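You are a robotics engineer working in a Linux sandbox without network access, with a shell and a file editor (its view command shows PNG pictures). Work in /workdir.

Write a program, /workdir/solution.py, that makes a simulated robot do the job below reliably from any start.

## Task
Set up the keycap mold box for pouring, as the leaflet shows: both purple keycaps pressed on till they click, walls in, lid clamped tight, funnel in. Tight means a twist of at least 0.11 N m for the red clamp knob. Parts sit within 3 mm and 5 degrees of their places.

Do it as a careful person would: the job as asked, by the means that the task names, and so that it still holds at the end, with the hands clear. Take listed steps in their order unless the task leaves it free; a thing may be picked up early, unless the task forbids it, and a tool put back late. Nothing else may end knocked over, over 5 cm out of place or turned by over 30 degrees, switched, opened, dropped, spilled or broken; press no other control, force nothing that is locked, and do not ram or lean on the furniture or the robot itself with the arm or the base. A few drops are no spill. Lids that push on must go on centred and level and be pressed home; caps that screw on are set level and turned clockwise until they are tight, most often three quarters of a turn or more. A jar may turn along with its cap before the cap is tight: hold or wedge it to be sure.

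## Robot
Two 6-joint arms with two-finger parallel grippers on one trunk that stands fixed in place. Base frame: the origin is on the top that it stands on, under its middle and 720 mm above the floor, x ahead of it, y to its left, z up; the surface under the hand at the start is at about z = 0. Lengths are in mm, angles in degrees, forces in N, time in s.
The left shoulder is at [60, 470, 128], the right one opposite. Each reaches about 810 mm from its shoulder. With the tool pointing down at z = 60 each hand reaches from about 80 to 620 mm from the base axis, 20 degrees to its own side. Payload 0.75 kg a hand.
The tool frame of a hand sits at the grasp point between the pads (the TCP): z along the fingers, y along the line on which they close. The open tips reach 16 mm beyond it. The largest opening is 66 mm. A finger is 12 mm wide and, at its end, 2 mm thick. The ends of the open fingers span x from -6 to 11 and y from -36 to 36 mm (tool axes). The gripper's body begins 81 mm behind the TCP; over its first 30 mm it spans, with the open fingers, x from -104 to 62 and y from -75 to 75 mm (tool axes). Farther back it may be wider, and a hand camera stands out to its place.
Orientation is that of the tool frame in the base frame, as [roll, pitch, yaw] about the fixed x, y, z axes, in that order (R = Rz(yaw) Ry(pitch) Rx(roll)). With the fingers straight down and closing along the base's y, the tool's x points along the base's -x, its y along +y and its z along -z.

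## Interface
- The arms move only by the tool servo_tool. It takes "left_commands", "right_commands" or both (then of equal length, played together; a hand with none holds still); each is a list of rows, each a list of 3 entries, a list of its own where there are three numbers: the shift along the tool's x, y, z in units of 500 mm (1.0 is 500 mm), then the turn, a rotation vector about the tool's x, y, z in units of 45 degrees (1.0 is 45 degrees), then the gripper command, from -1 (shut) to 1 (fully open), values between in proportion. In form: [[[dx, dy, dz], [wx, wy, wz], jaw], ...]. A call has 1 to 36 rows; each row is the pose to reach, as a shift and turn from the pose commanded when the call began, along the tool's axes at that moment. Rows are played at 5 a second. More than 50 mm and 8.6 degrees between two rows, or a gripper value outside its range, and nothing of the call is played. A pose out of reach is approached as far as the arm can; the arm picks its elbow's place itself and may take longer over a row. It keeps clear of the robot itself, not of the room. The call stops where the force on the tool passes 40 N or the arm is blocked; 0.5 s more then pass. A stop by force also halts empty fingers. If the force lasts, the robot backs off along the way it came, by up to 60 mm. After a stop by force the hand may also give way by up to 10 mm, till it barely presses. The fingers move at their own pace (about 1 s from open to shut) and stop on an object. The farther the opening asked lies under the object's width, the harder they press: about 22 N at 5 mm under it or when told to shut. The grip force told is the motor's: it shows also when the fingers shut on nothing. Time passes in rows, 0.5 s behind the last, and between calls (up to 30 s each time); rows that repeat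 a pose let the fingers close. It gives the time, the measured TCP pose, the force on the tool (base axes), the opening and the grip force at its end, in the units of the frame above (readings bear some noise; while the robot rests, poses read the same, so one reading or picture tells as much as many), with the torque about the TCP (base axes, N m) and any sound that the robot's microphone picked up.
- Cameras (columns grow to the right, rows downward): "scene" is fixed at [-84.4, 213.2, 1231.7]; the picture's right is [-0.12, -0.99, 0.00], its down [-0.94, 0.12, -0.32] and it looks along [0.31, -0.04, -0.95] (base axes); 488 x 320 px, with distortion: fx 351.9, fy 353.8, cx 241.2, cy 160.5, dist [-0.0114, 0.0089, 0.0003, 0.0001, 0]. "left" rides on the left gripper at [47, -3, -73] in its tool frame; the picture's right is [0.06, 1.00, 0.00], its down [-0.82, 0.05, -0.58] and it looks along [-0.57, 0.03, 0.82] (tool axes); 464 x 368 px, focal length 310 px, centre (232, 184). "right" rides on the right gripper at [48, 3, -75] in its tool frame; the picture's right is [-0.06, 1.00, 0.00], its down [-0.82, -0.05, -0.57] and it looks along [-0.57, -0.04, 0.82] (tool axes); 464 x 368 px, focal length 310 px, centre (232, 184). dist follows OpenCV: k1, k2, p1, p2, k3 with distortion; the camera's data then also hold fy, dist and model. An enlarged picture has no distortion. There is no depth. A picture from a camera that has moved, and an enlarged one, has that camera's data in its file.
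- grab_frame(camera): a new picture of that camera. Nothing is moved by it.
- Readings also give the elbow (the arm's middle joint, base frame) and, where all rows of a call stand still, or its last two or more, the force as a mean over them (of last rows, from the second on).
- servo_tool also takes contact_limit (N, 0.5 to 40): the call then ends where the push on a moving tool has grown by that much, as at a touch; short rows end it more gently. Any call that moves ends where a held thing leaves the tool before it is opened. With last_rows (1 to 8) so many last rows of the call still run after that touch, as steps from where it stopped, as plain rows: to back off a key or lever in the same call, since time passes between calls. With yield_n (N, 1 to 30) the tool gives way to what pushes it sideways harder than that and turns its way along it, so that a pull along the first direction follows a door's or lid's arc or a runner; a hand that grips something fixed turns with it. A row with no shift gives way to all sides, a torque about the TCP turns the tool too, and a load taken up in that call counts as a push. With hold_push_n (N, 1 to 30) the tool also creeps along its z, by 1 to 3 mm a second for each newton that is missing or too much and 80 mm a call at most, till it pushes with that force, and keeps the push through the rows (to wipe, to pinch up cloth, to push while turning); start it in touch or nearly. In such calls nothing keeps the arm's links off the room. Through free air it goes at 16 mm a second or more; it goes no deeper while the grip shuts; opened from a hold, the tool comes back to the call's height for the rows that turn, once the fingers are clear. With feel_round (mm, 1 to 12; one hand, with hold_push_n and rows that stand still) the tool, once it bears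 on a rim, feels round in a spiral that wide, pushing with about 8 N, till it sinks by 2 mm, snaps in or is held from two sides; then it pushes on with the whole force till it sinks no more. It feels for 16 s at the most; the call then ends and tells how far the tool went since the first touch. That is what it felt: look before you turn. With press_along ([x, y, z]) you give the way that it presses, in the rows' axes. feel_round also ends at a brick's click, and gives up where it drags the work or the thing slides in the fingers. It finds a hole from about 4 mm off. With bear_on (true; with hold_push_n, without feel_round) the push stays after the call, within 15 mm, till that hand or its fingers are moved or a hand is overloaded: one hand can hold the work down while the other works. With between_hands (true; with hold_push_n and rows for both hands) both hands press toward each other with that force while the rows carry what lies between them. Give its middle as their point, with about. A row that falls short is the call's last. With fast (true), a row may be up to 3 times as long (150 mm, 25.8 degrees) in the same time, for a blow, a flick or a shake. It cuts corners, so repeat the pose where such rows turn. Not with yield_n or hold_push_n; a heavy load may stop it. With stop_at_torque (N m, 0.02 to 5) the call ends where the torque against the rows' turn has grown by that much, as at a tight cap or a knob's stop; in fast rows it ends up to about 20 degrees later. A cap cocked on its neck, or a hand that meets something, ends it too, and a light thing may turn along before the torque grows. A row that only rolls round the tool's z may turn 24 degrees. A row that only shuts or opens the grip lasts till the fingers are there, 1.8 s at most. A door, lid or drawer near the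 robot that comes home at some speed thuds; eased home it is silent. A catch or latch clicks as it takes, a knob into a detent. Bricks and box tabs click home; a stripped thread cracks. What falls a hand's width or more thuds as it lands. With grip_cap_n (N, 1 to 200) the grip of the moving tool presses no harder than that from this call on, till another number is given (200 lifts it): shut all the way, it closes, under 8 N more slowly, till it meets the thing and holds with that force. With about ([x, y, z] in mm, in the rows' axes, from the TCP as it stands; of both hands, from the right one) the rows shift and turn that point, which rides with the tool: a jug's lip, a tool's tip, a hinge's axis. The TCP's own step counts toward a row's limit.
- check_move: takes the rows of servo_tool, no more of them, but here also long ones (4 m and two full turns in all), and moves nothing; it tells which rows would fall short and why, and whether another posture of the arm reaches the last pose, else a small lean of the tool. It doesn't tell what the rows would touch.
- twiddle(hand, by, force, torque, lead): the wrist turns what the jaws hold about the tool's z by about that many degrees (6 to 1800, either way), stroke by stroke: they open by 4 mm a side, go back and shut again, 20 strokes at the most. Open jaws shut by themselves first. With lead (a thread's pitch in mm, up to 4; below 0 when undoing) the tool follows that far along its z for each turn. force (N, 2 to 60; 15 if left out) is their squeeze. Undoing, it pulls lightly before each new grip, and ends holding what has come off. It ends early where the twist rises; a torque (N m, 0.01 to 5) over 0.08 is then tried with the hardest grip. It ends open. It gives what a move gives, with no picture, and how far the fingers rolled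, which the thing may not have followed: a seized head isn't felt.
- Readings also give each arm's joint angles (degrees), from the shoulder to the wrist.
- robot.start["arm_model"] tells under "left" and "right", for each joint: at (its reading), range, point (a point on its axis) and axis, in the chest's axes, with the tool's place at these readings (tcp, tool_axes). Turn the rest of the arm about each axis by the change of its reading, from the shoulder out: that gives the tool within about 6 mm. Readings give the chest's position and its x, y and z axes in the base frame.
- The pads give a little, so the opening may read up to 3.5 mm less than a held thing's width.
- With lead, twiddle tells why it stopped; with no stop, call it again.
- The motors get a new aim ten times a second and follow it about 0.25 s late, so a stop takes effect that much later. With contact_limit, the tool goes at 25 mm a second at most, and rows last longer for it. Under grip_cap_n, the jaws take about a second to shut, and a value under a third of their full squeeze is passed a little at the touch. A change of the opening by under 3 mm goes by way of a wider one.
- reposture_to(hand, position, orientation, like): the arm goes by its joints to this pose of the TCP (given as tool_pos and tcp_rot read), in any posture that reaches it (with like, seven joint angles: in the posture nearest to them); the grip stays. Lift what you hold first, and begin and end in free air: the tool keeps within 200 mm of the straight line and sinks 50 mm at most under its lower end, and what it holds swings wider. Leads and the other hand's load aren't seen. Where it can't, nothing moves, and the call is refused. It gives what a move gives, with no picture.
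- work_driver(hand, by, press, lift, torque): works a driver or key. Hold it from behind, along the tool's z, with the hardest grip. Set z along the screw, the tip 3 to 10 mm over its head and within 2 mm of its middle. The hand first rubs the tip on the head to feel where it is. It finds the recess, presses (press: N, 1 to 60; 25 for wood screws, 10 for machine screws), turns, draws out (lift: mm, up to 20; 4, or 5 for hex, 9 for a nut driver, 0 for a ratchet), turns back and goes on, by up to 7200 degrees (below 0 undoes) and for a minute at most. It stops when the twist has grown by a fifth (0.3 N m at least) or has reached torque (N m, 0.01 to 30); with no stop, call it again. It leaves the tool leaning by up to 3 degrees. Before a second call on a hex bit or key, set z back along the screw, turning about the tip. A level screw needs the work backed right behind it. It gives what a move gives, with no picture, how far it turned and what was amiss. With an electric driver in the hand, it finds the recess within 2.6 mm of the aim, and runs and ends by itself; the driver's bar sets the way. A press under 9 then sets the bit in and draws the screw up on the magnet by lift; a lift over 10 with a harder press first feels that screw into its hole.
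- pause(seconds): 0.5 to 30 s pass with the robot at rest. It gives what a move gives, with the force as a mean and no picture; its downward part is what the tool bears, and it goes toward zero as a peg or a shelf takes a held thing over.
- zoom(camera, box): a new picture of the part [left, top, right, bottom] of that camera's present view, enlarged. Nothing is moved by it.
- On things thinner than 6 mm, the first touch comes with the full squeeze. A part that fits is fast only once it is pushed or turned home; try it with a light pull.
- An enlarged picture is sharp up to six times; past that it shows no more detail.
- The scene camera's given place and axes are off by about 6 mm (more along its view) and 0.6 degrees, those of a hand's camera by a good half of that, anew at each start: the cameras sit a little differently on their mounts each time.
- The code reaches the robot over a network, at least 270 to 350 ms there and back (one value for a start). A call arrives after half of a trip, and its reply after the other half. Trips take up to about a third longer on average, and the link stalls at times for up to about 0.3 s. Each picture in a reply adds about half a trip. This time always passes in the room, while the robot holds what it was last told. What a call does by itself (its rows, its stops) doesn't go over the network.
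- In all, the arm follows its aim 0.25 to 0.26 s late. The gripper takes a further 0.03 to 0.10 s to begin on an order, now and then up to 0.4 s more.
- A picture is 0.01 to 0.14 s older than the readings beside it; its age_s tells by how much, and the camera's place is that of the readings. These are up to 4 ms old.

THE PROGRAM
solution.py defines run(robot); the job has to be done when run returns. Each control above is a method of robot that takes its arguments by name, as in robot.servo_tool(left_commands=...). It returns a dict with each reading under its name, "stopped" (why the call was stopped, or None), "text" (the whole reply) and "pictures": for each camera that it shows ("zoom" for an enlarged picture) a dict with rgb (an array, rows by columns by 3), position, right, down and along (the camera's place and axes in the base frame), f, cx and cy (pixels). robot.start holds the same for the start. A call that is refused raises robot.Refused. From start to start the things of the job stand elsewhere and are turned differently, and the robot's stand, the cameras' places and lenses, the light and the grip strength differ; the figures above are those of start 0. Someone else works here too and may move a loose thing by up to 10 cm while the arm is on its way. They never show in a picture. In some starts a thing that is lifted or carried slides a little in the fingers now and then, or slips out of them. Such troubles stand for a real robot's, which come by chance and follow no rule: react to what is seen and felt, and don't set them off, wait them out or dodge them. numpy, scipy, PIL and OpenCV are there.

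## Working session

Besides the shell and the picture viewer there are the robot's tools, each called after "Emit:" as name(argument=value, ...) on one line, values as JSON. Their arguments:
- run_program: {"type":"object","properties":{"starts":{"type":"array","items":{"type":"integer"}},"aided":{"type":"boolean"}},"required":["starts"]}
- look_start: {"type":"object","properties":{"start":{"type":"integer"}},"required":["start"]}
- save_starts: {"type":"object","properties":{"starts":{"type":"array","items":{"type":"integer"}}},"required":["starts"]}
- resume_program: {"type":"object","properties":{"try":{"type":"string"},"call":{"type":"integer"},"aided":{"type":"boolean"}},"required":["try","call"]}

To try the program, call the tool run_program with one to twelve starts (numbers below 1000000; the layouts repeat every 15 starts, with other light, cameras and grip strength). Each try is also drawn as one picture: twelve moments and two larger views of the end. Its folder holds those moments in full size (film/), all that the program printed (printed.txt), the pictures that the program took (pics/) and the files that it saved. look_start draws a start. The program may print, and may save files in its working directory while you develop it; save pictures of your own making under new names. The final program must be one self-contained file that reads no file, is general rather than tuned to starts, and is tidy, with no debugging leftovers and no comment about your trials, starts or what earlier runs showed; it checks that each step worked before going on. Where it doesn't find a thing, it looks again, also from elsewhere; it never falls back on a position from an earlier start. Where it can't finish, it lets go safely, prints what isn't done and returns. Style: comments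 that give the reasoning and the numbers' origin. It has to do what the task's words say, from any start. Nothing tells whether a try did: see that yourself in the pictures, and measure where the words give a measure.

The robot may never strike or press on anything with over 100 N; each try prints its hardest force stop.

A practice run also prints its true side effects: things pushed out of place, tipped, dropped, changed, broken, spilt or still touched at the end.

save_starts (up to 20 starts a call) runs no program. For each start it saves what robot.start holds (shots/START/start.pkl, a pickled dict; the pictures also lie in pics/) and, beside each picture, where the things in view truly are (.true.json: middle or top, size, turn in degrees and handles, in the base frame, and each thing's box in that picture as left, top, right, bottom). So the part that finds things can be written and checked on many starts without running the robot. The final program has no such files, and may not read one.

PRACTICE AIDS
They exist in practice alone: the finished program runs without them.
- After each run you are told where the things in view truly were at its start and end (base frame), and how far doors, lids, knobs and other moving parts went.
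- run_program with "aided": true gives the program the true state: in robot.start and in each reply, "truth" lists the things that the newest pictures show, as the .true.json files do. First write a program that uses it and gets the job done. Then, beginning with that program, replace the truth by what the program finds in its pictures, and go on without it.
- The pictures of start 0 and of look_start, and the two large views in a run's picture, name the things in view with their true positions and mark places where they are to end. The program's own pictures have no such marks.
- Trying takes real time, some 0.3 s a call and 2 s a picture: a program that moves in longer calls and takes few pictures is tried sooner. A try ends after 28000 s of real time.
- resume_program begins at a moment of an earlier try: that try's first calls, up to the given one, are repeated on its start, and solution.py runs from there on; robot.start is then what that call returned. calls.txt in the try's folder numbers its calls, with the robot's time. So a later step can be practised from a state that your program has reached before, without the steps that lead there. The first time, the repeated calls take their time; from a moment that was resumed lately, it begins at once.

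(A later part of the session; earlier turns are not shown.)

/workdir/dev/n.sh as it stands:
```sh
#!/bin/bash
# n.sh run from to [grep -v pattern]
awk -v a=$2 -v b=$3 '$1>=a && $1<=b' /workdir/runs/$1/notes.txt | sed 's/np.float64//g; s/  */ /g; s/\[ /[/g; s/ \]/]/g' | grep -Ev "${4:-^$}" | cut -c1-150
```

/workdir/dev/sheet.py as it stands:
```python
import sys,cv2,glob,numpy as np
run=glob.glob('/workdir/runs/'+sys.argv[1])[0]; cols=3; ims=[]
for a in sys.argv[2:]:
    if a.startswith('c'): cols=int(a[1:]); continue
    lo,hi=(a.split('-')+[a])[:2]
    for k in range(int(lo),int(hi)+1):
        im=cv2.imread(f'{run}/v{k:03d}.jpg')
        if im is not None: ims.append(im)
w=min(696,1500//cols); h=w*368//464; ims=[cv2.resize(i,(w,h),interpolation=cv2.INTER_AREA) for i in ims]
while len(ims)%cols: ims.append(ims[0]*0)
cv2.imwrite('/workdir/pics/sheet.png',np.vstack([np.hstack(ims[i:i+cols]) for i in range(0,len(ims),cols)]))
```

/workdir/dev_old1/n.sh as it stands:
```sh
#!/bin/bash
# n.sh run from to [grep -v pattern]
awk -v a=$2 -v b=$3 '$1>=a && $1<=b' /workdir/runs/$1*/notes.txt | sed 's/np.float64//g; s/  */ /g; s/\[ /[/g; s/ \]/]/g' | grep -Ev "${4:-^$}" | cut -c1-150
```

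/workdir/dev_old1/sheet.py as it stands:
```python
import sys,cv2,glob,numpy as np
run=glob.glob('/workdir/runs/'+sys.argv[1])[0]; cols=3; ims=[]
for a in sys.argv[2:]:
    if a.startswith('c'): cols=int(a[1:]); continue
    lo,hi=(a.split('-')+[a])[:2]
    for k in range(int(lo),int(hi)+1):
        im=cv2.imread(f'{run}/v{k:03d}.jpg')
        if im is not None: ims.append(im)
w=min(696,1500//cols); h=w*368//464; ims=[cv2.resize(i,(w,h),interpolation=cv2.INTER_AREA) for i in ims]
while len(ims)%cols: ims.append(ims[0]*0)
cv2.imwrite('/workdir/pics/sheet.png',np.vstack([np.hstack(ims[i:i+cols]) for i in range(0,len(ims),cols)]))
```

Emit:
run_program(starts=[2012,3032,3033,3077,3081,3085,103,3059,3020,3005,2011,3001])

```text
start 2012: the program ran to its end; ended at 393 s after 195 calls; force stops 0; side effects: none; picture: runs/034_start2012/film.png
truly, at the start (base frame, mm): mold box base middle [275.0, 140.0, 40.0], turned -90.0 degrees; long mold wall middle [335.0, 370.0, 24.0], turned -90.0 degrees; short mold wall middle [335.0, 278.0, 24.0], turned -90.0 degrees; long mold wall middle [280.0, 370.0, 24.0], turned -90.0 degrees; short mold wall middle [280.0, 278.0, 24.0], turned -90.0 degrees; white mold lid middle [315.0, -63.0, 18.0], turned -90.0 degrees; yellow pouring funnel middle [116.0, 79.0, 14.0], turned -75.0 degrees; purple master keycap middle [120.0, 260.0, 8.0], turned -90.0 degrees; red clamp knob middle [233.0, 256.0, 14.0], turned -43.0 degrees; purple master keycap middle [467.0, 204.0, 8.0], turned -54.0 degrees; red clamp knob middle [400.0, 177.0, 7.0], turned -163.0 degrees; folded purple t-shirt middle [321.0, -331.0, 31.0], turned -89.0 degrees; folded purple t-shirt middle [314.0, -326.0, 10.0], turned -91.0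 degrees; teal t-shirt middle [556.0, -339.0, 28.0]; orange t-shirt middle [308.0, 619.0, 28.0]; leaflet middle [525.0, 540.0, 133.0], turned -90.0 degrees
truly, at the end (base frame, mm): mold box base middle [275.0, 140.0, 40.0], turned -90.0 degrees; long mold wall middle [335.0, 370.0, 24.0], turned -90.0 degrees; long mold wall middle [280.0, 370.0, 24.0], turned -90.0 degrees; white mold lid middle [315.0, -63.0, 18.0], turned -90.0 degrees; yellow pouring funnel middle [116.0, 79.0, 14.0], turned -75.0 degrees; purple master keycap middle [275.0, 125.0, 33.0], turned 179.0 degrees; purple master keycap middle [275.0, 155.0, 33.0], turned -90.0 degrees; orange t-shirt middle [308.0, 619.0, 28.0]; leaflet middle [525.0, 540.0, 133.0], turned -90.0 degrees; folded purple t-shirt middle [321.0, -331.0, 31.0], turned -89.0 degrees; folded purple t-shirt middle [314.0, -326.0, 10.0], turned -91.0 degrees
8 seen; keycaps ok

start 3032: the program ran to its end; ended at 405 s after 196 calls; force stops 0; side effects: none; picture: runs/034_start3032/film.png
truly, at the start (base frame, mm): mold box base middle [275.0, 140.0, 40.0], turned -90.0 degrees; long mold wall middle [335.0, 370.0, 24.0], turned -90.0 degrees; short mold wall middle [335.0, 278.0, 24.0], turned -90.0 degrees; long mold wall middle [280.0, 370.0, 24.0], turned -90.0 degrees; short mold wall middle [280.0, 278.0, 24.0], turned -90.0 degrees; white mold lid middle [315.0, -63.0, 18.0], turned -90.0 degrees; yellow pouring funnel middle [116.0, 79.0, 14.0], turned -75.0 degrees; purple master keycap middle [120.0, 260.0, 8.0], turned -90.0 degrees; red clamp knob middle [233.0, 256.0, 14.0], turned -43.0 degrees; purple master keycap middle [467.0, 204.0, 8.0], turned -54.0 degrees;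 red clamp knob middle [400.0, 177.0, 7.0], turned -163.0 degrees; mold box kit board middle [275.0, 140.0, 11.0], turned -90.0 degrees; leaflet middle [525.0, 540.0, 133.0], turned -90.0 degrees; orange t-shirt middle [308.0, 618.0, 28.0]; folded purple t-shirt middle [320.0, -331.0, 31.0], turned -89.0 degrees; folded purple t-shirt middle [314.0, -326.0, 10.0], turned -91.0 degrees
truly, at the end (base frame, mm): mold box base middle [275.0, 140.0, 40.0], turned -90.0 degrees; long mold wall middle [335.0, 370.0, 24.0], turned -90.0 degrees; short mold wall middle [335.0, 278.0, 24.0], turned -90.0 degrees; long mold wall middle [280.0, 370.0, 24.0], turned -90.0 degrees; short mold wall middle [280.0, 278.0, 24.0], turned -90.0 degrees; white mold lid middle [315.0, -63.0, 18.0], turned -90.0 degrees; yellow pouring funnel middle [116.0, 79.0, 14.0], turned -75.0 degrees; purple master keycap middle [275.0, 125.0, 33.0], turned 180.0 degrees; purple master keycap middle [275.0, 155.0, 33.0], turned 0.0 degrees; orange t-shirt middle [308.0, 618.0, 28.0]; leaflet middle [525.0, 540.0, 133.0], turned -90.0 degrees; folded purple t-shirt middle [314.0, -326.0, 10.0], turned -91.0 degrees
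10 seen; keycaps ok

start 3033: the program ran to its end; ended at 591 s after 261 calls; force stops 0; side effects: none; picture: runs/034_start3033/film.png
truly, at the start (base frame, mm): mold box base middle [201.0, -51.0, 38.0], turned 0.0 degrees; long mold wall middle [360.0, 233.0, 24.0], turned -90.0 degrees; short mold wall middle [360.0, 141.0, 24.0], turned -90.0 degrees; long mold wall middle [305.0, 233.0, 24.0], turned -90.0 degrees; short mold wall middle [305.0, 141.0, 24.0], turned -90.0 degrees; white mold lid middle [338.0, -200.0, 18.0], turned -90.0 degrees; yellow pouring funnel middle [148.0, -154.0, 14.0], turned -151.0 degrees; purple master keycap middle [267.0, 339.0, 8.0], turned -65.0 degrees; red clamp knob middle [397.0, -256.0, 14.0], turned 112.0 degrees; purple master keycap middle [159.0, 247.0, 8.0], turned -22.0 degrees; red clamp knob middle [96.0, 25.0, 7.0], turned -104.0 degrees; mold box kit board middle [299.0, 3.0, 11.0], turned -90.0 degrees; folded purple t-shirt middle [320.0, -431.0, 31.0], turned -89.0 degrees; folded purple t-shirt middle [314.0, -426.0, 10.0], turned -91.0 degrees; leaflet middle [528.0, 409.0, 133.0], turned -91.0 degrees; teal t-shirt middle [556.0, -439.0, 28.0]
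truly, at the end (base frame, mm): mold box base middle [201.0, -52.0, 38.0], turned 0.0 degrees; long mold wall middle [361.0, 232.0, 24.0], turned -90.0 degrees; short mold wall middle [360.0, 140.0, 24.0], turned -90.0 degrees; long mold wall middle [306.0, 233.0, 24.0], turned -90.0 degrees; short mold wall middle [305.0, 141.0, 24.0], turned -90.0 degrees; white mold lid middle [338.0, -200.0, 18.0], turned -90.0 degrees; yellow pouring funnel middle [148.0, -154.0, 14.0], turned -151.0 degrees; purple master keycap middle [216.0, -51.0, 32.0], turned 1.0 degrees; red clamp knob middle [397.0, -256.0, 14.0], turned 112.0 degrees; purple master keycap middle [186.0, -52.0, 31.0], turned -90.0 degrees; red clamp knob middle [96.0, 25.0, 7.0], turned -104.0 degrees; orange t-shirt middle [308.0, 518.0, 28.0]; folded purple t-shirt middle [320.0, -431.0, 31.0], turned -89.0 degrees; folded purple t-shirt middle [314.0, -426.0, 10.0], turned -91.0 degrees
9 seen; ! the keycap isn't where it was; keycaps ok

start 3077: the program ran to its end; ended at 379 s after 182 calls; force stops 0; side effects: none; picture: runs/034_start3077/film.png
truly, at the start (base frame, mm): mold box base middle [275.0, 140.0, 40.0], turned -90.0 degrees; long mold wall middle [335.0, 370.0, 24.0], turned -90.0 degrees; short mold wall middle [335.0, 278.0, 24.0], turned -90.0 degrees; long mold wall middle [280.0, 370.0, 24.0], turned -90.0 degrees; short mold wall middle [280.0, 278.0, 24.0], turned -90.0 degrees; white mold lid middle [315.0, -63.0, 18.0], turned -90.0 degrees; yellow pouring funnel middle [116.0, 79.0, 14.0], turned -75.0 degrees; red clamp knob middle [233.0, 256.0, 14.0], turned -43.0 degrees; purple master keycap middle [467.0, 204.0, 8.0], turned -54.0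 degrees; red clamp knob middle [400.0, 177.0, 7.0], turned -163.0 degrees; folded purple t-shirt middle [321.0, -331.0, 31.0], turned -89.0 degrees; leaflet middle [525.0, 540.0, 133.0], turned -90.0 degrees; folded purple t-shirt middle [314.0, -326.0, 10.0], turned -91.0 degrees; teal t-shirt middle [556.0, -339.0, 28.0]; orange t-shirt middle [308.0, 619.0, 28.0]; mold box kit board middle [275.0, 140.0, 11.0], turned -90.0 degrees
truly, at the end (base frame, mm): mold box base middle [275.0, 140.0, 40.0], turned -90.0 degrees; long mold wall middle [335.0, 370.0, 24.0], turned -90.0 degrees; white mold lid middle [315.0, -63.0, 18.0], turned -90.0 degrees; yellow pouring funnel middle [116.0, 79.0, 14.0], turned -75.0 degrees; purple master keycap middle [275.0, 125.0, 33.0], turned -180.0 degrees; red clamp knob middle [233.0, 256.0, 14.0], turned -43.0 degrees; purple master keycap middle [275.0, 155.0, 33.0], turned -89.0 degrees; orange t-shirt middle [308.0, 619.0, 28.0]; leaflet middle [525.0, 540.0, 133.0], turned -90.0 degrees; folded purple t-shirt middle [321.0, -331.0, 31.0], turned -89.0 degrees; folded purple t-shirt middle [314.0, -326.0, 10.0], turned -91.0 degrees
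9 seen; keycaps ok

start 3081: the program ran to its end; ended at 308 s after 128 calls; force stops 0; side effects: none; picture: runs/034_start3081/film.png
truly, at the start (base frame, mm): mold box base middle [107.0, 215.0, 38.0], turned 80.0 degrees; long mold wall middle [288.0, 437.0, 24.0], turned -90.0 degrees; short mold wall middle [289.0, 345.0, 24.0], turned -90.0 degrees; long mold wall middle [233.0, 437.0, 24.0], turned -90.0 degrees; short mold wall middle [234.0, 345.0, 24.0], turned -90.0 degrees; white mold lid middle [269.0, 4.0, 18.0], turned -90.0 degrees; yellow pouring funnel middle [139.0, -122.0, 21.0], turned 113.0 degrees; purple master keycap middle [403.0, 145.0, 8.0], turned 174.0 degrees; red clamp knob middle [309.0, 168.0, 14.0], turned 52.0 degrees; purple master keycap middle [320.0, 467.0, 15.0], turned 103.0 degrees; red clamp knob middle [79.0, 40.0, 7.0], turned 134.0 degrees; teal t-shirt middle [506.0, -289.0, 28.0]; folded purple t-shirt middle [271.0, -281.0, 31.0], turned -89.0 degrees; folded purple t-shirt middle [264.0, -276.0, 10.0], turned -91.0 degrees; mold box kit board middle [229.0, 207.0, 11.0], turned -90.0 degrees; leaflet middle [475.0, 590.0, 133.0], turned -90.0 degrees
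truly, at the end (base frame, mm): mold box base middle [107.0, 214.0, 38.0], turned 80.0 degrees; long mold wall middle [288.0, 437.0, 24.0], turned -90.0 degrees; long mold wall middle [233.0, 436.0, 24.0], turned -90.0 degrees; short mold wall middle [234.0, 344.0, 24.0], turned -90.0 degrees; white mold lid middle [269.0, 4.0, 18.0], turned -90.0 degrees; yellow pouring funnel middle [139.0, -122.0, 21.0], turned 113.0 degrees; purple master keycap middle [110.0, 229.0, 31.0], turned 170.0 degrees; red clamp knob middle [309.0, 168.0, 14.0], turned 52.0 degrees; purple master keycap middle [105.0, 199.0, 30.0], turned 170.0 degrees; red clamp knob middle [79.0, 40.0, 7.0], turned 134.0 degrees; orange t-shirt middle [258.0, 669.0, 28.0]; leaflet middle [475.0, 590.0, 133.0], turned -90.0 degrees; folded purple t-shirt middle [271.0, -281.0, 31.0], turned -89.0 degrees
10 seen; ! no grasp takes the keycap to its place; keycaps ok

start 3085: the program ran to its end; ended at 331 s after 153 calls; force stops 0; side effects: none; picture: runs/034_start3085/film.png
truly, at the start (base frame, mm): mold box base middle [159.0, 1.0, 38.0], turned -5.0 degrees; long mold wall middle [335.0, 370.0, 24.0], turned -90.0 degrees; short mold wall middle [335.0, 278.0, 24.0], turned -90.0 degrees; long mold wall middle [280.0, 370.0, 24.0], turned -90.0 degrees; short mold wall middle [280.0, 278.0, 24.0], turned -90.0 degrees; white mold lid middle [315.0, -63.0, 18.0], turned -90.0 degrees; yellow pouring funnel middle [382.0, 160.0, 28.0], turned -169.0 degrees; purple master keycap middle [180.0, 174.0, 15.0], turned 155.0 degrees; red clamp knob middle [127.0, -127.0, 7.0], turned -75.0 degrees; purple master keycap middle [67.0, 277.0, 8.0], turned 180.0 degrees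; red clamp knob middle [242.0, -179.0, 7.0], turned 166.0 degrees; mold box kit board middle [275.0, 140.0, 11.0], turned -90.0 degrees; folded purple t-shirt middle [320.0, -331.0, 31.0], turned -89.0 degrees; folded purple t-shirt middle [314.0, -326.0, 10.0], turned -91.0 degrees; leaflet middle [559.0, 438.0, 133.0], turned -84.0 degrees; teal t-shirt middle [556.0, -339.0, 28.0]
truly, at the end (base frame, mm): mold box base middle [159.0, 0.0, 38.0], turned -5.0 degrees; long mold wall middle [335.0, 370.0, 24.0], turned -90.0 degrees; short mold wall middle [335.0, 278.0, 24.0], turned -90.0 degrees; long mold wall middle [280.0, 370.0, 24.0], turned -90.0 degrees; short mold wall middle [280.0, 278.0, 24.0], turned -90.0 degrees; white mold lid middle [315.0, -63.0, 18.0], turned -90.0 degrees; yellow pouring funnel middle [382.0, 160.0, 28.0], turned -169.0 degrees; purple master keycap middle [175.0, -1.0, 31.0], turned 175.0 degrees; red clamp knob middle [127.0, -127.0, 7.0], turned -75.0 degrees; purple master keycap middle [145.0, 2.0, 30.0], turned 175.0 degrees; orange t-shirt middle [308.0, 618.0, 28.0]; folded purple t-shirt middle [320.0, -331.0, 31.0], turned -89.0 degrees; folded purple t-shirt middle [314.0, -326.0, 10.0], turned -91.0 degrees
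11 seen; keycaps ok

start 103: the program ran to its end; ended at 353 s after 174 calls; force stops 0; side effects: none; picture: runs/034_start103/film.png
truly, at the start (base frame, mm): mold box base middle [148.0, 136.0, 37.0], turned -85.0 degrees; long mold wall middle [335.0, 370.0, 24.0], turned -90.0 degrees; short mold wall middle [335.0, 278.0, 24.0], turned -90.0 degrees; long mold wall middle [280.0, 370.0, 24.0], turned -90.0 degrees; short mold wall middle [280.0, 278.0, 24.0], turned -90.0 degrees; white mold lid middle [315.0, -63.0, 18.0], turned -90.0 degrees; yellow pouring funnel middle [130.0, -7.0, 21.0], turned 4.0 degrees; purple master keycap middle [366.0, 479.0, 8.0], turned 112.0 degrees; red clamp knob middle [367.0, 200.0, 14.0], turned 127.0 degrees; purple master keycap middle [189.0, 426.0, 15.0], turned 163.0 degrees; red clamp knob middle [226.0, -95.0, 14.0], turned -149.0 degrees; folded purple t-shirt middle [321.0, -331.0, 31.0], turned -89.0 degrees; folded purple t-shirt middle [314.0, -326.0, 10.0], turned -91.0 degrees; teal t-shirt middle [556.0, -339.0, 28.0]; mold box kit board middle [275.0, 140.0, 11.0], turned -90.0 degrees; leaflet middle [526.0, 558.0, 133.0], turned -88.0 degrees
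truly, at the end (base frame, mm): mold box base middle [148.0, 135.0, 37.0], turned -85.0 degrees; short mold wall middle [335.0, 278.0, 24.0], turned -90.0 degrees; long mold wall middle [280.0, 370.0, 24.0], turned -90.0 degrees; white mold lid middle [315.0, -63.0, 18.0], turned -90.0 degrees; yellow pouring funnel middle [130.0, -7.0, 21.0], turned 4.0 degrees; purple master keycap middle [150.0, 120.0, 30.0], turned -175.0 degrees; red clamp knob middle [367.0, 200.0, 14.0], turned 127.0 degrees; purple master keycap middle [147.0, 150.0, 30.0], turned 95.0 degrees; red clamp knob middle [226.0, -95.0, 14.0], turned -149.0 degrees; orange t-shirt middle [308.0, 619.0, 28.0]; leaflet middle [526.0, 558.0, 133.0], turned -88.0 degrees; folded purple t-shirt middle [321.0, -331.0, 31.0], turned -89.0 degrees; folded purple t-shirt middle [314.0, -326.0, 10.0], turned -91.0 degrees
10 seen; keycaps ok

start 3059: the program ran to its end; ended at 653 s after 299 calls; force stops 0; side effects: none; picture: runs/034_start3059/film.png
truly, at the start (base frame, mm): mold box base middle [230.0, 199.0, 40.0], turned -90.0 degrees; long mold wall middle [289.0, 429.0, 24.0], turned -90.0 degrees; short mold wall middle [290.0, 337.0, 24.0], turned -90.0 degrees; long mold wall middle [234.0, 429.0, 24.0], turned -90.0 degrees; short mold wall middle [235.0, 337.0, 24.0], turned -90.0 degrees; white mold lid middle [271.0, -4.0, 18.0], turned -90.0 degrees; yellow pouring funnel middle [131.0, 210.0, 28.0], turned 74.0 degrees; purple master keycap middle [417.0, 223.0, 8.0], turned 178.0 degrees; red clamp knob middle [67.0, 104.0, 7.0], turned -48.0 degrees; purple master keycap middle [201.0, 504.0, 12.0], turned 19.0 degrees; red clamp knob middle [340.0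, -25.0, 14.0], turned -13.0 degrees; teal t-shirt middle [506.0, -289.0, 28.0]; folded purple t-shirt middle [271.0, -281.0, 31.0], turned -89.0 degrees; leaflet middle [477.0, 592.0, 133.0], turned -88.0 degrees; folded purple t-shirt middle [264.0, -276.0, 10.0], turned -91.0 degrees; orange t-shirt middle [258.0, 669.0, 28.0]
truly, at the end (base frame, mm): mold box base middle [231.0, 199.0, 40.0], turned -90.0 degrees; long mold wall middle [289.0, 428.0, 24.0], turned -90.0 degrees; short mold wall middle [290.0, 336.0, 24.0], turned -90.0 degrees; long mold wall middle [234.0, 428.0, 24.0], turned -90.0 degrees; short mold wall middle [235.0, 336.0, 24.0], turned -90.0 degrees; white mold lid middle [271.0, -4.0, 18.0], turned -90.0 degrees; yellow pouring funnel middle [131.0, 210.0, 28.0], turned 74.0 degrees; purple master keycap middle [231.0, 214.0, 33.0], turned 90.0 degrees; red clamp knob middle [67.0, 104.0, 7.0], turned -48.0 degrees; purple master keycap middle [231.0, 184.0, 33.0], turned 88.0 degrees; red clamp knob middle [341.0, -25.0, 14.0], turned -13.0 degrees; orange t-shirt middle [257.0, 668.0, 27.0]; leaflet middle [477.0, 592.0, 133.0], turned -88.0 degrees; folded purple t-shirt middle [271.0, -281.0, 31.0], turned -89.0 degrees
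7 seen; ! the keycap isn't where it was; ! the keycap isn't where it was; ! the keycap isn't where it was; keycaps ok

start 3020: the program ran to its end; ended at 369 s after 174 calls; force stops 0; side effects: none; picture: runs/034_start3020/film.png
truly, at the start (base frame, mm): mold box base middle [142.0, 171.0, 37.0], turned -98.0 degrees; long mold wall middle [335.0, 370.0, 24.0], turned -90.0 degrees; short mold wall middle [335.0, 278.0, 24.0], turned -90.0 degrees; long mold wall middle [280.0, 370.0, 24.0], turned -90.0 degrees; short mold wall middle [280.0, 278.0, 24.0], turned -90.0 degrees; white mold lid middle [315.0, -62.0, 18.0], turned -90.0 degrees; yellow pouring funnel middle [263.0, 152.0, 28.0], turned -152.0 degrees; purple master keycap middle [178.0, 450.0, 11.0], turned 83.0 degrees; red clamp knob middle [248.0, 262.0, 14.0], turned -68.0 degrees; purple master keycap middle [183.0, 504.0, 8.0], turned 135.0 degrees; red clamp knob middle [396.0, 162.0, 9.0], turned 47.0 degrees; folded purple t-shirt middle [321.0, -331.0, 31.0], turned -89.0 degrees; folded purple t-shirt middle [314.0, -326.0, 10.0], turned -91.0 degrees; teal t-shirt middle [556.0, -339.0, 28.0]; orange t-shirt middle [308.0, 619.0, 28.0]; leaflet middle [540.0, 496.0, 133.0], turned -87.0 degrees
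truly, at the end (base frame, mm): mold box base middle [142.0, 171.0, 37.0], turned -98.0 degrees; long mold wall middle [335.0, 370.0, 24.0], turned -90.0 degrees; short mold wall middle [335.0, 278.0, 24.0], turned -90.0 degrees; long mold wall middle [280.0, 370.0, 24.0], turned -90.0 degrees; short mold wall middle [280.0, 278.0, 24.0], turned -90.0 degrees; white mold lid middle [315.0, -63.0, 18.0], turned -90.0 degrees; yellow pouring funnel middle [263.0, 152.0, 28.0], turned -152.0 degrees; purple master keycap middle [141.0, 156.0, 30.0], turned -98.0 degrees; red clamp knob middle [248.0, 262.0, 14.0], turned -68.0 degrees; purple master keycap middle [145.0, 186.0, 30.0], turned -8.0 degrees; red clamp knob middle [396.0, 162.0, 9.0], turned 47.0 degrees; orange t-shirt middle [307.0, 618.0, 28.0]; folded purple t-shirt middle [321.0, -331.0, 31.0], turned -89.0 degrees; folded purple t-shirt middle [314.0, -326.0, 10.0], turned -91.0 degrees; leaflet middle [540.0, 496.0, 133.0], turned -87.0 degrees
9 seen; ! the keycap isn't where it was; keycaps ok

start 3005: the program ran to its end; ended at 566 s after 269 calls; force stops 0; side effects: none; picture: runs/034_start3005/film.png
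truly, at the start (base frame, mm): mold box base middle [142.0, 171.0, 37.0], turned -98.0 degrees; long mold wall middle [335.0, 370.0, 24.0], turned -90.0 degrees; short mold wall middle [335.0, 278.0, 24.0], turned -90.0 degrees; long mold wall middle [280.0, 370.0, 24.0], turned -90.0 degrees; short mold wall middle [280.0, 278.0, 24.0], turned -90.0 degrees; white mold lid middle [315.0, -62.0, 18.0], turned -90.0 degrees; yellow pouring funnel middle [263.0, 152.0, 28.0], turned -152.0 degrees; purple master keycap middle [178.0, 450.0, 11.0], turned 83.0 degrees; red clamp knob middle [248.0, 262.0, 14.0], turned -68.0 degrees; purple master keycap middle [183.0, 504.0, 8.0], turned 135.0 degrees; red clamp knob middle [396.0, 162.0, 9.0], turned 47.0 degrees; folded purple t-shirt middle [321.0, -331.0, 31.0], turned -89.0 degrees; teal t-shirt middle [556.0, -339.0, 28.0]; mold box kit board middle [275.0, 140.0, 11.0], turned -90.0 degrees; leaflet middle [540.0, 496.0, 133.0], turned -87.0 degrees; orange t-shirt middle [308.0, 619.0, 28.0]
truly, at the end (base frame, mm): mold box base middle [142.0, 171.0, 37.0], turned -98.0 degrees; long mold wall middle [335.0, 370.0, 24.0], turned -90.0 degrees; short mold wall middle [335.0, 278.0, 24.0], turned -90.0 degrees; long mold wall middle [280.0, 370.0, 24.0], turned -90.0 degrees; short mold wall middle [280.0, 278.0, 24.0], turned -90.0 degrees; white mold lid middle [315.0, -63.0, 18.0], turned -90.0 degrees; yellow pouring funnel middle [263.0, 152.0, 28.0], turned -152.0 degrees; purple master keycap middle [141.0, 156.0, 30.0], turned -7.0 degrees; red clamp knob middle [248.0, 262.0, 14.0], turned -68.0 degrees; purple master keycap middle [145.0, 186.0, 30.0], turned -8.0 degrees; red clamp knob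 middle [396.0, 162.0, 9.0], turned 47.0 degrees; orange t-shirt middle [308.0, 618.0, 28.0]; folded purple t-shirt middle [321.0, -331.0, 31.0], turned -89.0 degrees; leaflet middle [540.0, 496.0, 133.0], turned -87.0 degrees; folded purple t-shirt middle [314.0, -326.0, 10.0], turned -91.0 degrees
10 seen; ! the left arm was stopped on its way (stopped in row 12 (left hand): the held thing left th; ! the keycap wasn't in the fingers as it should be; keycaps ok

start 2011: the program ran to its end; ended at 283 s after 133 calls; force stops 0; side effects: none; picture: runs/034_start2011/film.png
truly, at the start (base frame, mm): mold box base middle [243.0, 150.0, 40.0], turned 82.0 degrees; long mold wall middle [332.0, 374.0, 24.0], turned -90.0 degrees; short mold wall middle [332.0, 282.0, 24.0], turned -90.0 degrees; long mold wall middle [277.0, 374.0, 24.0], turned -90.0 degrees; short mold wall middle [277.0, 282.0, 24.0], turned -90.0 degrees; white mold lid middle [312.0, -58.0, 18.0], turned -90.0 degrees; yellow pouring funnel middle [359.0, 99.0, 28.0], turned -73.0 degrees; purple master keycap middle [360.0, 344.0, 15.0], turned 130.0 degrees; red clamp knob middle [176.0, 26.0, 14.0], turned -153.0 degrees; purple master keycap middle [433.0, 190.0, 8.0], turned -163.0 degrees; red clamp knob middle [340.0, 217.0, 14.0], turned -128.0 degrees; folded purple t-shirt middle [321.0, -331.0, 31.0], turned -89.0 degrees; folded purple t-shirt middle [314.0, -326.0, 10.0], turned -91.0 degrees; teal t-shirt middle [556.0, -339.0, 28.0]; leaflet middle [523.0, 465.0, 133.0], turned -89.0 degrees; orange t-shirt middle [308.0, 619.0, 28.0]
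truly, at the end (base frame, mm): mold box base middle [243.0, 150.0, 40.0], turned 82.0 degrees; long mold wall middle [332.0, 374.0, 24.0], turned -90.0 degrees; short mold wall middle [332.0, 282.0, 24.0], turned -90.0 degrees; long mold wall middle [277.0, 374.0, 24.0], turned -90.0 degrees; short mold wall middle [277.0, 282.0, 24.0], turned -90.0 degrees; white mold lid middle [312.0, -58.0, 18.0], turned -90.0 degrees; yellow pouring funnel middle [359.0, 99.0, 28.0], turned -73.0 degrees; purple master keycap middle [241.0, 135.0, 33.0], turned 172.0 degrees; red clamp knob middle [176.0, 26.0, 14.0], turned -153.0 degrees; purple master keycap middle [245.0, 165.0, 33.0], turned -98.0 degrees; red clamp knob middle [340.0, 217.0, 14.0], turned -128.0 degrees; orange t-shirt middle [308.0, 619.0, 28.0]; folded purple t-shirt middle [321.0, -331.0, 31.0], turned -89.0 degrees; folded purple t-shirt middle [314.0, -326.0, 10.0], turned -91.0 degrees; leaflet middle [523.0, 465.0, 133.0], turned -89.0 degrees
10 seen; keycaps ok

start 3001: the program ran to its end; ended at 367 s after 167 calls; force stops 0; side effects: none; picture: runs/034_start3001/film.png
truly, at the start (base frame, mm): mold box base middle [243.0, 150.0, 40.0], turned 82.0 degrees; long mold wall middle [332.0, 374.0, 24.0], turned -90.0 degrees; short mold wall middle [332.0, 282.0, 24.0], turned -90.0 degrees; long mold wall middle [277.0, 374.0, 24.0], turned -90.0 degrees; short mold wall middle [277.0, 282.0, 24.0], turned -90.0 degrees; white mold lid middle [312.0, -59.0, 18.0], turned -90.0 degrees; yellow pouring funnel middle [359.0, 99.0, 28.0], turned -73.0 degrees; purple master keycap middle [360.0, 344.0, 15.0], turned 130.0 degrees; red clamp knob middle [176.0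, 26.0, 14.0], turned -153.0 degrees; purple master keycap middle [433.0, 190.0, 8.0], turned -163.0 degrees; red clamp knob middle [340.0, 217.0, 14.0], turned -128.0 degrees; mold box kit board middle [272.0, 144.0, 11.0], turned -90.0 degrees; leaflet middle [524.0, 464.0, 133.0], turned -89.0 degrees; orange t-shirt middle [308.0, 618.0, 28.0]; folded purple t-shirt middle [320.0, -331.0, 31.0], turned -89.0 degrees; folded purple t-shirt middle [314.0, -326.0, 10.0], turned -91.0 degrees
truly, at the end (base frame, mm): mold box base middle [243.0, 150.0, 40.0], turned 82.0 degrees; long mold wall middle [332.0, 374.0, 24.0], turned -90.0 degrees; short mold wall middle [332.0, 282.0, 24.0], turned -90.0 degrees; long mold wall middle [277.0, 374.0, 24.0], turned -90.0 degrees; short mold wall middle [277.0, 282.0, 24.0], turned -90.0 degrees; white mold lid middle [312.0, -59.0, 18.0], turned -90.0 degrees; yellow pouring funnel middle [359.0, 99.0, 28.0], turned -73.0 degrees; purple master keycap middle [241.0, 135.0, 33.0], turned -8.0 degrees; red clamp knob middle [176.0, 26.0, 14.0], turned -153.0 degrees; purple master keycap middle [245.0, 165.0, 33.0], turned -98.0 degrees; red clamp knob middle [340.0, 217.0, 14.0], turned -128.0 degrees; orange t-shirt middle [308.0, 618.0, 28.0]; folded purple t-shirt middle [320.0, -331.0, 31.0], turned -89.0 degrees; leaflet middle [524.0, 464.0, 133.0], turned -89.0 degrees; folded purple t-shirt middle [314.0, -326.0, 10.0], turned -91.0 degrees
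10 seen; keycaps ok
```

```bash
cd /workdir; for s in 2012 3032 3033 3077 3081 3085 103 3059 3020 3005 2011 3001; do echo "== $s"; grep -E "survey|TROUBLE|DIAGONAL|  grip |set down|station|tight travel|dropped" runs/034_start$s/notes.txt | sed -e 's/np.float64//g' | cut -c1-130; done
```

```text
== 2012
25 survey [0.84, 0.72, 0.8] [('keycap', (0.62), 6), ('long wall', (0.74), 4), ('long wall', (0.69), 4), ('short wall', (0.56), 4),
72   grip 16.8 33.2 [-0.52 -0.28  0.47 -0.08  0.25 -0.15]
116 DIAGONAL
129   grip 23.4 32.7 [-2.32  0.13  0.32  0.29  0.05 -0.39]
133 station [243.48   8.68   7.  ] 0.0 False
147   set down at -6
164   grip 16.7 33.2 [-0.09 -0.11 -0.24 -0.06 -0.05 -0.2 ]
== 3032
25 survey [0.84, 0.68, 0.73] [('long wall', (0.52), 28), ('funnel', (0.64), 63), ('keycap', (0.63), 7), ('long wall', (0.58), 5), 
73   grip 16.8 33.0 [-0.48  0.62  0.05 -0.07 -0.23 -0.19]
123 DIAGONAL
136   grip 24.2 32.7 [-0.68  0.62 -0.35  0.12  0.09  0.04]
140 station [243.95   3.31   7.  ] 0.0 False
152   set down at -2
170   grip 16.5 33.1 [-1.95  0.07 -0.16  0.11  0.45 -0.1 ]
== 3033
25 survey [0.82, 0.66, 0.72] [('short wall', (0.6), 11), ('keycap', (0.73), 1), ('long wall', (0.55), 12), ('long wall', (0.66), 1
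65 TROUBLE the keycap isn't where it was
114   grip 16.4 32.9 [ 2.33 -1.39  1.24 -0.28 -0.23  0.08]
182 DIAGONAL
182 tight travel -7.23
195   grip 24.0 32.7 [ 1.58 -0.02  0.36 -0.06 -0.1   0.23]
199 station [218.57  43.43   7.  ] 0.0 False
212   set down at -4
230   grip 16.8 33.0 [ 2.7  -1.65  0.22 -0.17 -0.24 -0.35]
== 3077
15 survey [0.81, 0.83, 0.75] [('keycap', (0.66), 4), ('long wall', (0.68), 9), ('long wall', (0.66), 14), ('short wall', (0.59), 6
63   grip 16.4 24.3 [ 0.4  -1.09  1.13 -0.23  0.04 -0.15]
108 DIAGONAL
121   grip 24.2 23.5 [-0.26 -0.88 -0.19  0.06  0.17 -0.56]
125 station [242.03   3.64   7.  ] 0.0 False
138   set down at -4
156   grip 17.0 24.0 [ 0.56  0.89 -0.14 -0.   -0.14 -0.1 ]
== 3081
19 survey [0.88, 0.69, 0.66] [('keycap', (0.53), 21), ('keycap', (0.5), 4), ('long wall', (0.61), 3), ('long wall', (0.62), 2), ('
44 tight travel -9.67
46 tight travel -9.92
70   grip 16.6 33.2 [-1.43 -0.2   0.09 -0.05  0.08 -0.19]
88 DIAGONAL
91 TROUBLE no grasp takes the keycap to its place
93 tight travel -8.3
108   grip 15.9 32.9 [ 2.08 -1.32  1.15 -0.25 -0.26 -0.29]
== 3085
14 survey [0.88, 0.69, 0.71] [('keycap', (0.66), 1), ('keycap', (0.75), 1), ('long wall', (0.23), 83), ('long wall', (0.56), 11), 
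62   grip 16.9 20.3 [ 0.02  0.81 -0.16  0.12 -0.15  0.09]
80 DIAGONAL
93   grip 24.4 19.8 [ 1.    0.04  0.1   0.31  0.2  -0.02]
97 station [298.42  81.49   7.  ] 0.0 False
110   set down at -4
127   grip 16.8 19.7 [-0.54 -0.09  0.15  0.07  0.15 -0.11]
== 103
36 survey [0.91, 0.7, 0.43] [('keycap', (0.74), 19), ('keycap', (0.71), 9), ('long wall', (0.61), 4), ('long wall', (0.62), 3), ('
83   grip 16.3 28.9 [-0.38  0.81 -0.2   0.14 -0.    0.14]
102 DIAGONAL
115   grip 24.5 28.8 [ 0.68 -0.32  0.86 -0.17  0.07 -0.03]
119 station [225.75  -1.99   7.  ] 0.0 False
132   set down at -4
149   grip 17.1 29.1 [ 0.42 -0.02 -0.09 -0.16  0.17  0.07]
== 3059
25 survey [0.83, 0.73, 0.73] [('keycap', (0.18), 122), ('keycap', (0.2), 126), ('long wall', (0.19), 13), ('lid', 0.96, 1), ('knob
63 TROUBLE the keycap isn't where it was
65 TROUBLE the keycap isn't where it was
93   grip 16.7 33.0 [ 0.53  0.21  0.34 -0.11 -0.1   0.17]
146 DIAGONAL
152 TROUBLE the keycap isn't where it was
192   grip 16.0 33.0 [-0.1   0.71 -0.16  0.03  0.03 -0.08]
== 3020
25 survey [0.86, 0.73, 0.77] [('keycap', (0.76), 2), ('keycap', (0.65), 22), ('long wall', (0.57), 17), ('long wall', (0.62), 16),
50 tight travel -1.46
67 TROUBLE the keycap isn't where it was
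83   grip 15.9 26.0 [ 0.42  1.82  2.7  -0.01 -0.02 -0.02]
108 DIAGONAL
121   grip 24.4 25.7 [-1.18 -1.18  0.29 -0.03 -0.1  -0.1 ]
125 station [236.3    1.08   7.  ] 0.0 False
138   set down at -4
155   grip 16.8 26.1 [ 0.17 -0.01 -0.02 -0.01 -0.22 -0.23]
== 3005
14 survey [0.91, 0.69, 0.87] [('keycap', (0.67), 5), ('keycap', (0.55), 23), ('long wall', (0.54), 11), ('long wall', (0.55), 5), 
38 tight travel -1.7
62   grip 15.6 32.1 [ 0.02 -0.99 -0.99 -0.28 -0.   -0.2 ]
66 TROUBLE the left arm was stopped on its way (stopped in row 12 (left hand): the held thing left the tool; the commanded pose is
110   grip 16.9 31.8 [ 0.8   0.65  0.06 -0.26  0.01  0.4 ]
114 station [197.55 361.45  10.64] 24.0 False
127   set down at -4
131 TROUBLE the keycap wasn't in the fingers as it should be
146   grip 16.6 32.6 [ 0.79  0.56  0.98 -0.24  0.11 -0.3 ]
164 DIAGONAL
178   grip 16.8 32.3 [-1.2  -1.1   0.52 -0.05  0.08 -0.14]
182 station [244.88   4.02  15.85] 98.8 False
197   set down at -8
215   grip 16.5 31.9 [-0.81 -0.7   0.7   0.1   0.05 -0.22]
219 station [241.17   1.87  10.64] 24.0 False
233   set down at -6
250   grip 16.4 31.9 [-1.    0.6   0.02  0.16  0.33  0.14]
== 2011
14 survey [0.84, 0.59, 0.82] [('keycap', (0.58), 21), ('keycap', (0.56), 1), ('long wall', (0.82), 5), ('long wall', (0.8), 3), ('
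63   grip 15.3 23.7 [ 0.44 -1.29  0.86 -0.3  -0.   -0.41]
71   grip 17.0 23.6 [-0.17  0.32 -2.4   0.17  0.12 -0.31]
102   grip 16.1 24.1 [ 0.72 -0.38  0.2  -0.06 -0.16  0.1 ]
== 3001
14 survey [0.89, 0.73, 0.75] [('keycap', (0.57), 2), ('keycap', (0.67), 7), ('long wall', (0.62), 11), ('long wall', (0.6), 14), (
61   grip 15.1 34.1 [-0.71 -0.74  1.51  0.    0.06 -0.01]
69   grip 16.5 33.3 [ 0.53  1.15 -1.98 -0.05 -0.15 -0.14]
99 DIAGONAL
113   grip 24.4 33.3 [-0.92 -1.23  0.22 -0.19 -0.14 -0.62]
117 station [228.99 -15.73   7.  ] 0.0 False
130   set down at -4
147   grip 16.6 33.3 [ 0.76  1.5  -0.34  0.39 -0.16 -0.02]
```

```bash
cd /workdir; grep survey runs/034_start3059/notes.txt | sed -e 's/np.float64//g'; dev/n.sh 034_start3059 58 90 "short " | cut -c1-170; dev/n.sh 034_start3059 146 185 "short " | cut -c1-170; python3 dev/sheet.py 034_start3059 0-1
```

```text
25 survey [0.83, 0.73, 0.73] [('keycap', (0.18), 122), ('keycap', (0.2), 126), ('long wall', (0.19), 13), ('lid', 0.96, 1), ('knob', (0.75), 1), ('knob', (0.6), 1), ('funnel', (0.79), 1)]
59 view left False 0.95 468 [0.36 -0.27 -0.03 0.17 0.07 0.18]
59 v017 gauge
59 calibrated left [0.3 0.38 1.09 1.57 1.16 1.33 0.61 1. 1.73 1.76 1.77 1.12 0.49 1.55 0.95 0.45] [array([0.54, 0.14, 0.2 , -0.62, 2.56, 1.29]), array
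59 ===== keycap
63 v018 keycap []
63 TROUBLE the keycap isn't where it was
65 v019 keycap []
65 TROUBLE the keycap isn't where it was
80 v020 sweep
82 v021 keycap [(0.72)]
82 free 0.91 358 [0.37 -0. -0.75 0.01 1.72 -0.] tilt 0.17 z -0.21
82 level 0.0 0.91 [0.21 0. -0.56 -0.15 1.79 -0.07] z -0.02
82 leaning 0.9 [0.18 -0. -0.52 -0.03 1.87 -0.01] tilt 0.14
82 free 0.91 361 [2.15 -0.45 -5.95 2.08 24.22 -0.51] tilt 0.79 z 0.14
82 level 0.0 0.91 [2.18 -0.45 -6.11 2. 25. -0.6] z -0.02
82 leaning 0.91 [2.07 -0.45 -5.98 2.13 25.02 -0.51] tilt 0.14
82 earlier 0.91 0.0 new 0.91 0.0
86 free 0.85 364 [-0.09 0.01 -1.35 0.23 0.2 0.12] tilt 0.31 z -1.36
86 level 0.0 0.76 [-0.32 -0.03 -0.62 -0.01 -0.03 -0.1] z -0.64
86 leaning 0.76 [-0.33 -0.02 -0.53 -0.82 -0.26 -0.26] tilt 0.86
86 v022 close 0.76
86 pick keycap left 0.5 score 0.76 lean 0.03 tilt 0.03 height -0.64 [-0.33 -0.03 -0.62 -0.01 -0.03 -0.1]
146 v038 sweep
146 DIAGONAL
148 v039 keycap [(0.66)]
149 v040 keycap [(0.81)]
149 free 0.89 312 [0.13 -0.38 1.44 -6.29 -2.32 0.68] tilt 34.72 z 5.72
149 level 0.0 0.37 [-0.42 1.09 -4.13 28.32 0.6 1.46] z 0.15
149 level 7.0 0.46 [-0.29 1.16 2.82 28.33 0.67 1.77] z 7.1
149 leaning 0.89 [0.16 -0.42 2.01 -6.49 -2.6 0.76] tilt 34.94
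149 free 0.44 278 [-2.41 1.18 -5.47 16.06 3.07 -3.65] tilt 110.44 z 7.08
149 level 0.0 0.21 [-3.26 1.04 -3.7 -1.32 -0.73 2.31] z 8.85
149 level 7.0 0.21 [-3.5 1.27 3.31 -1.33 -0.71 -0.02] z 15.86
149 earlier 0.44 110.44 new 0.89 34.94
152 v041 keycap []
152 TROUBLE the keycap isn't where it was
169 v042 sweep
171 v043 sweep
173 v044 sweep
175 v045 sweep
177 v046 sweep
179 v047 keycap [(0.64)]
180 v048 keycap [(0.76)]
180 free 0.92 297 [1.01 -0.82 2.97 -5.94 -0.61 1.19] tilt 33.83 z 7.66
180 level 0.0 0.5 [-1.33 2.56 -4.62 27.81 -0.89 -4.71] z 0.07
180 level 7.0 0.39 [1.25 1.66 2.14 27.9 -1.05 -5.35] z 6.83
180 leaning 0.9 [0.67 -0.59 1.85 -5.4 -0.91 1.12] tilt 33.31
180 free 0.35 279 [-0.31 -1.71 4.21 -6.1 0.62 7.46] tilt 97.15 z 16.46
180 level 0.0 0.27 [-2.88 -0.68 -3.4 0.02 0.32 12.04] z 8.85
180 level 7.0 0.28 [-1.17 -1.8 3.59 0.03 0.32 13.94] z 15.84
180 leaning 0.37 [-0.68 -0.81 3.27 -12.96 3.77 9.91] tilt 98.15
180 earlier 0.27 98.8 new 0.9 33.31
185 free 0.8 296 [-0.33 -0.9 -0.87 4.88 0.24 0.92] tilt 28.43 z 5.67
185 level 0.0 0.3 [-6.04 -6.08 -6.34 33.21 2.34 2.06] z 0.2
185 level 7.0 0.34 [4.01 5.87 0.73 33.15 3.01 4.34] z 7.27
185 leaning 0.79 [0.02 -0.55 -0.62 4.73 0.03 1.25] tilt 28.59
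185 v049 close 0.79
185 pick keycap left 19.3 score 0.79 lean 42.21 tilt 28.59 height 0.0 [-0.21 -1.87 0.32 4.73 0.03 1.25]
```

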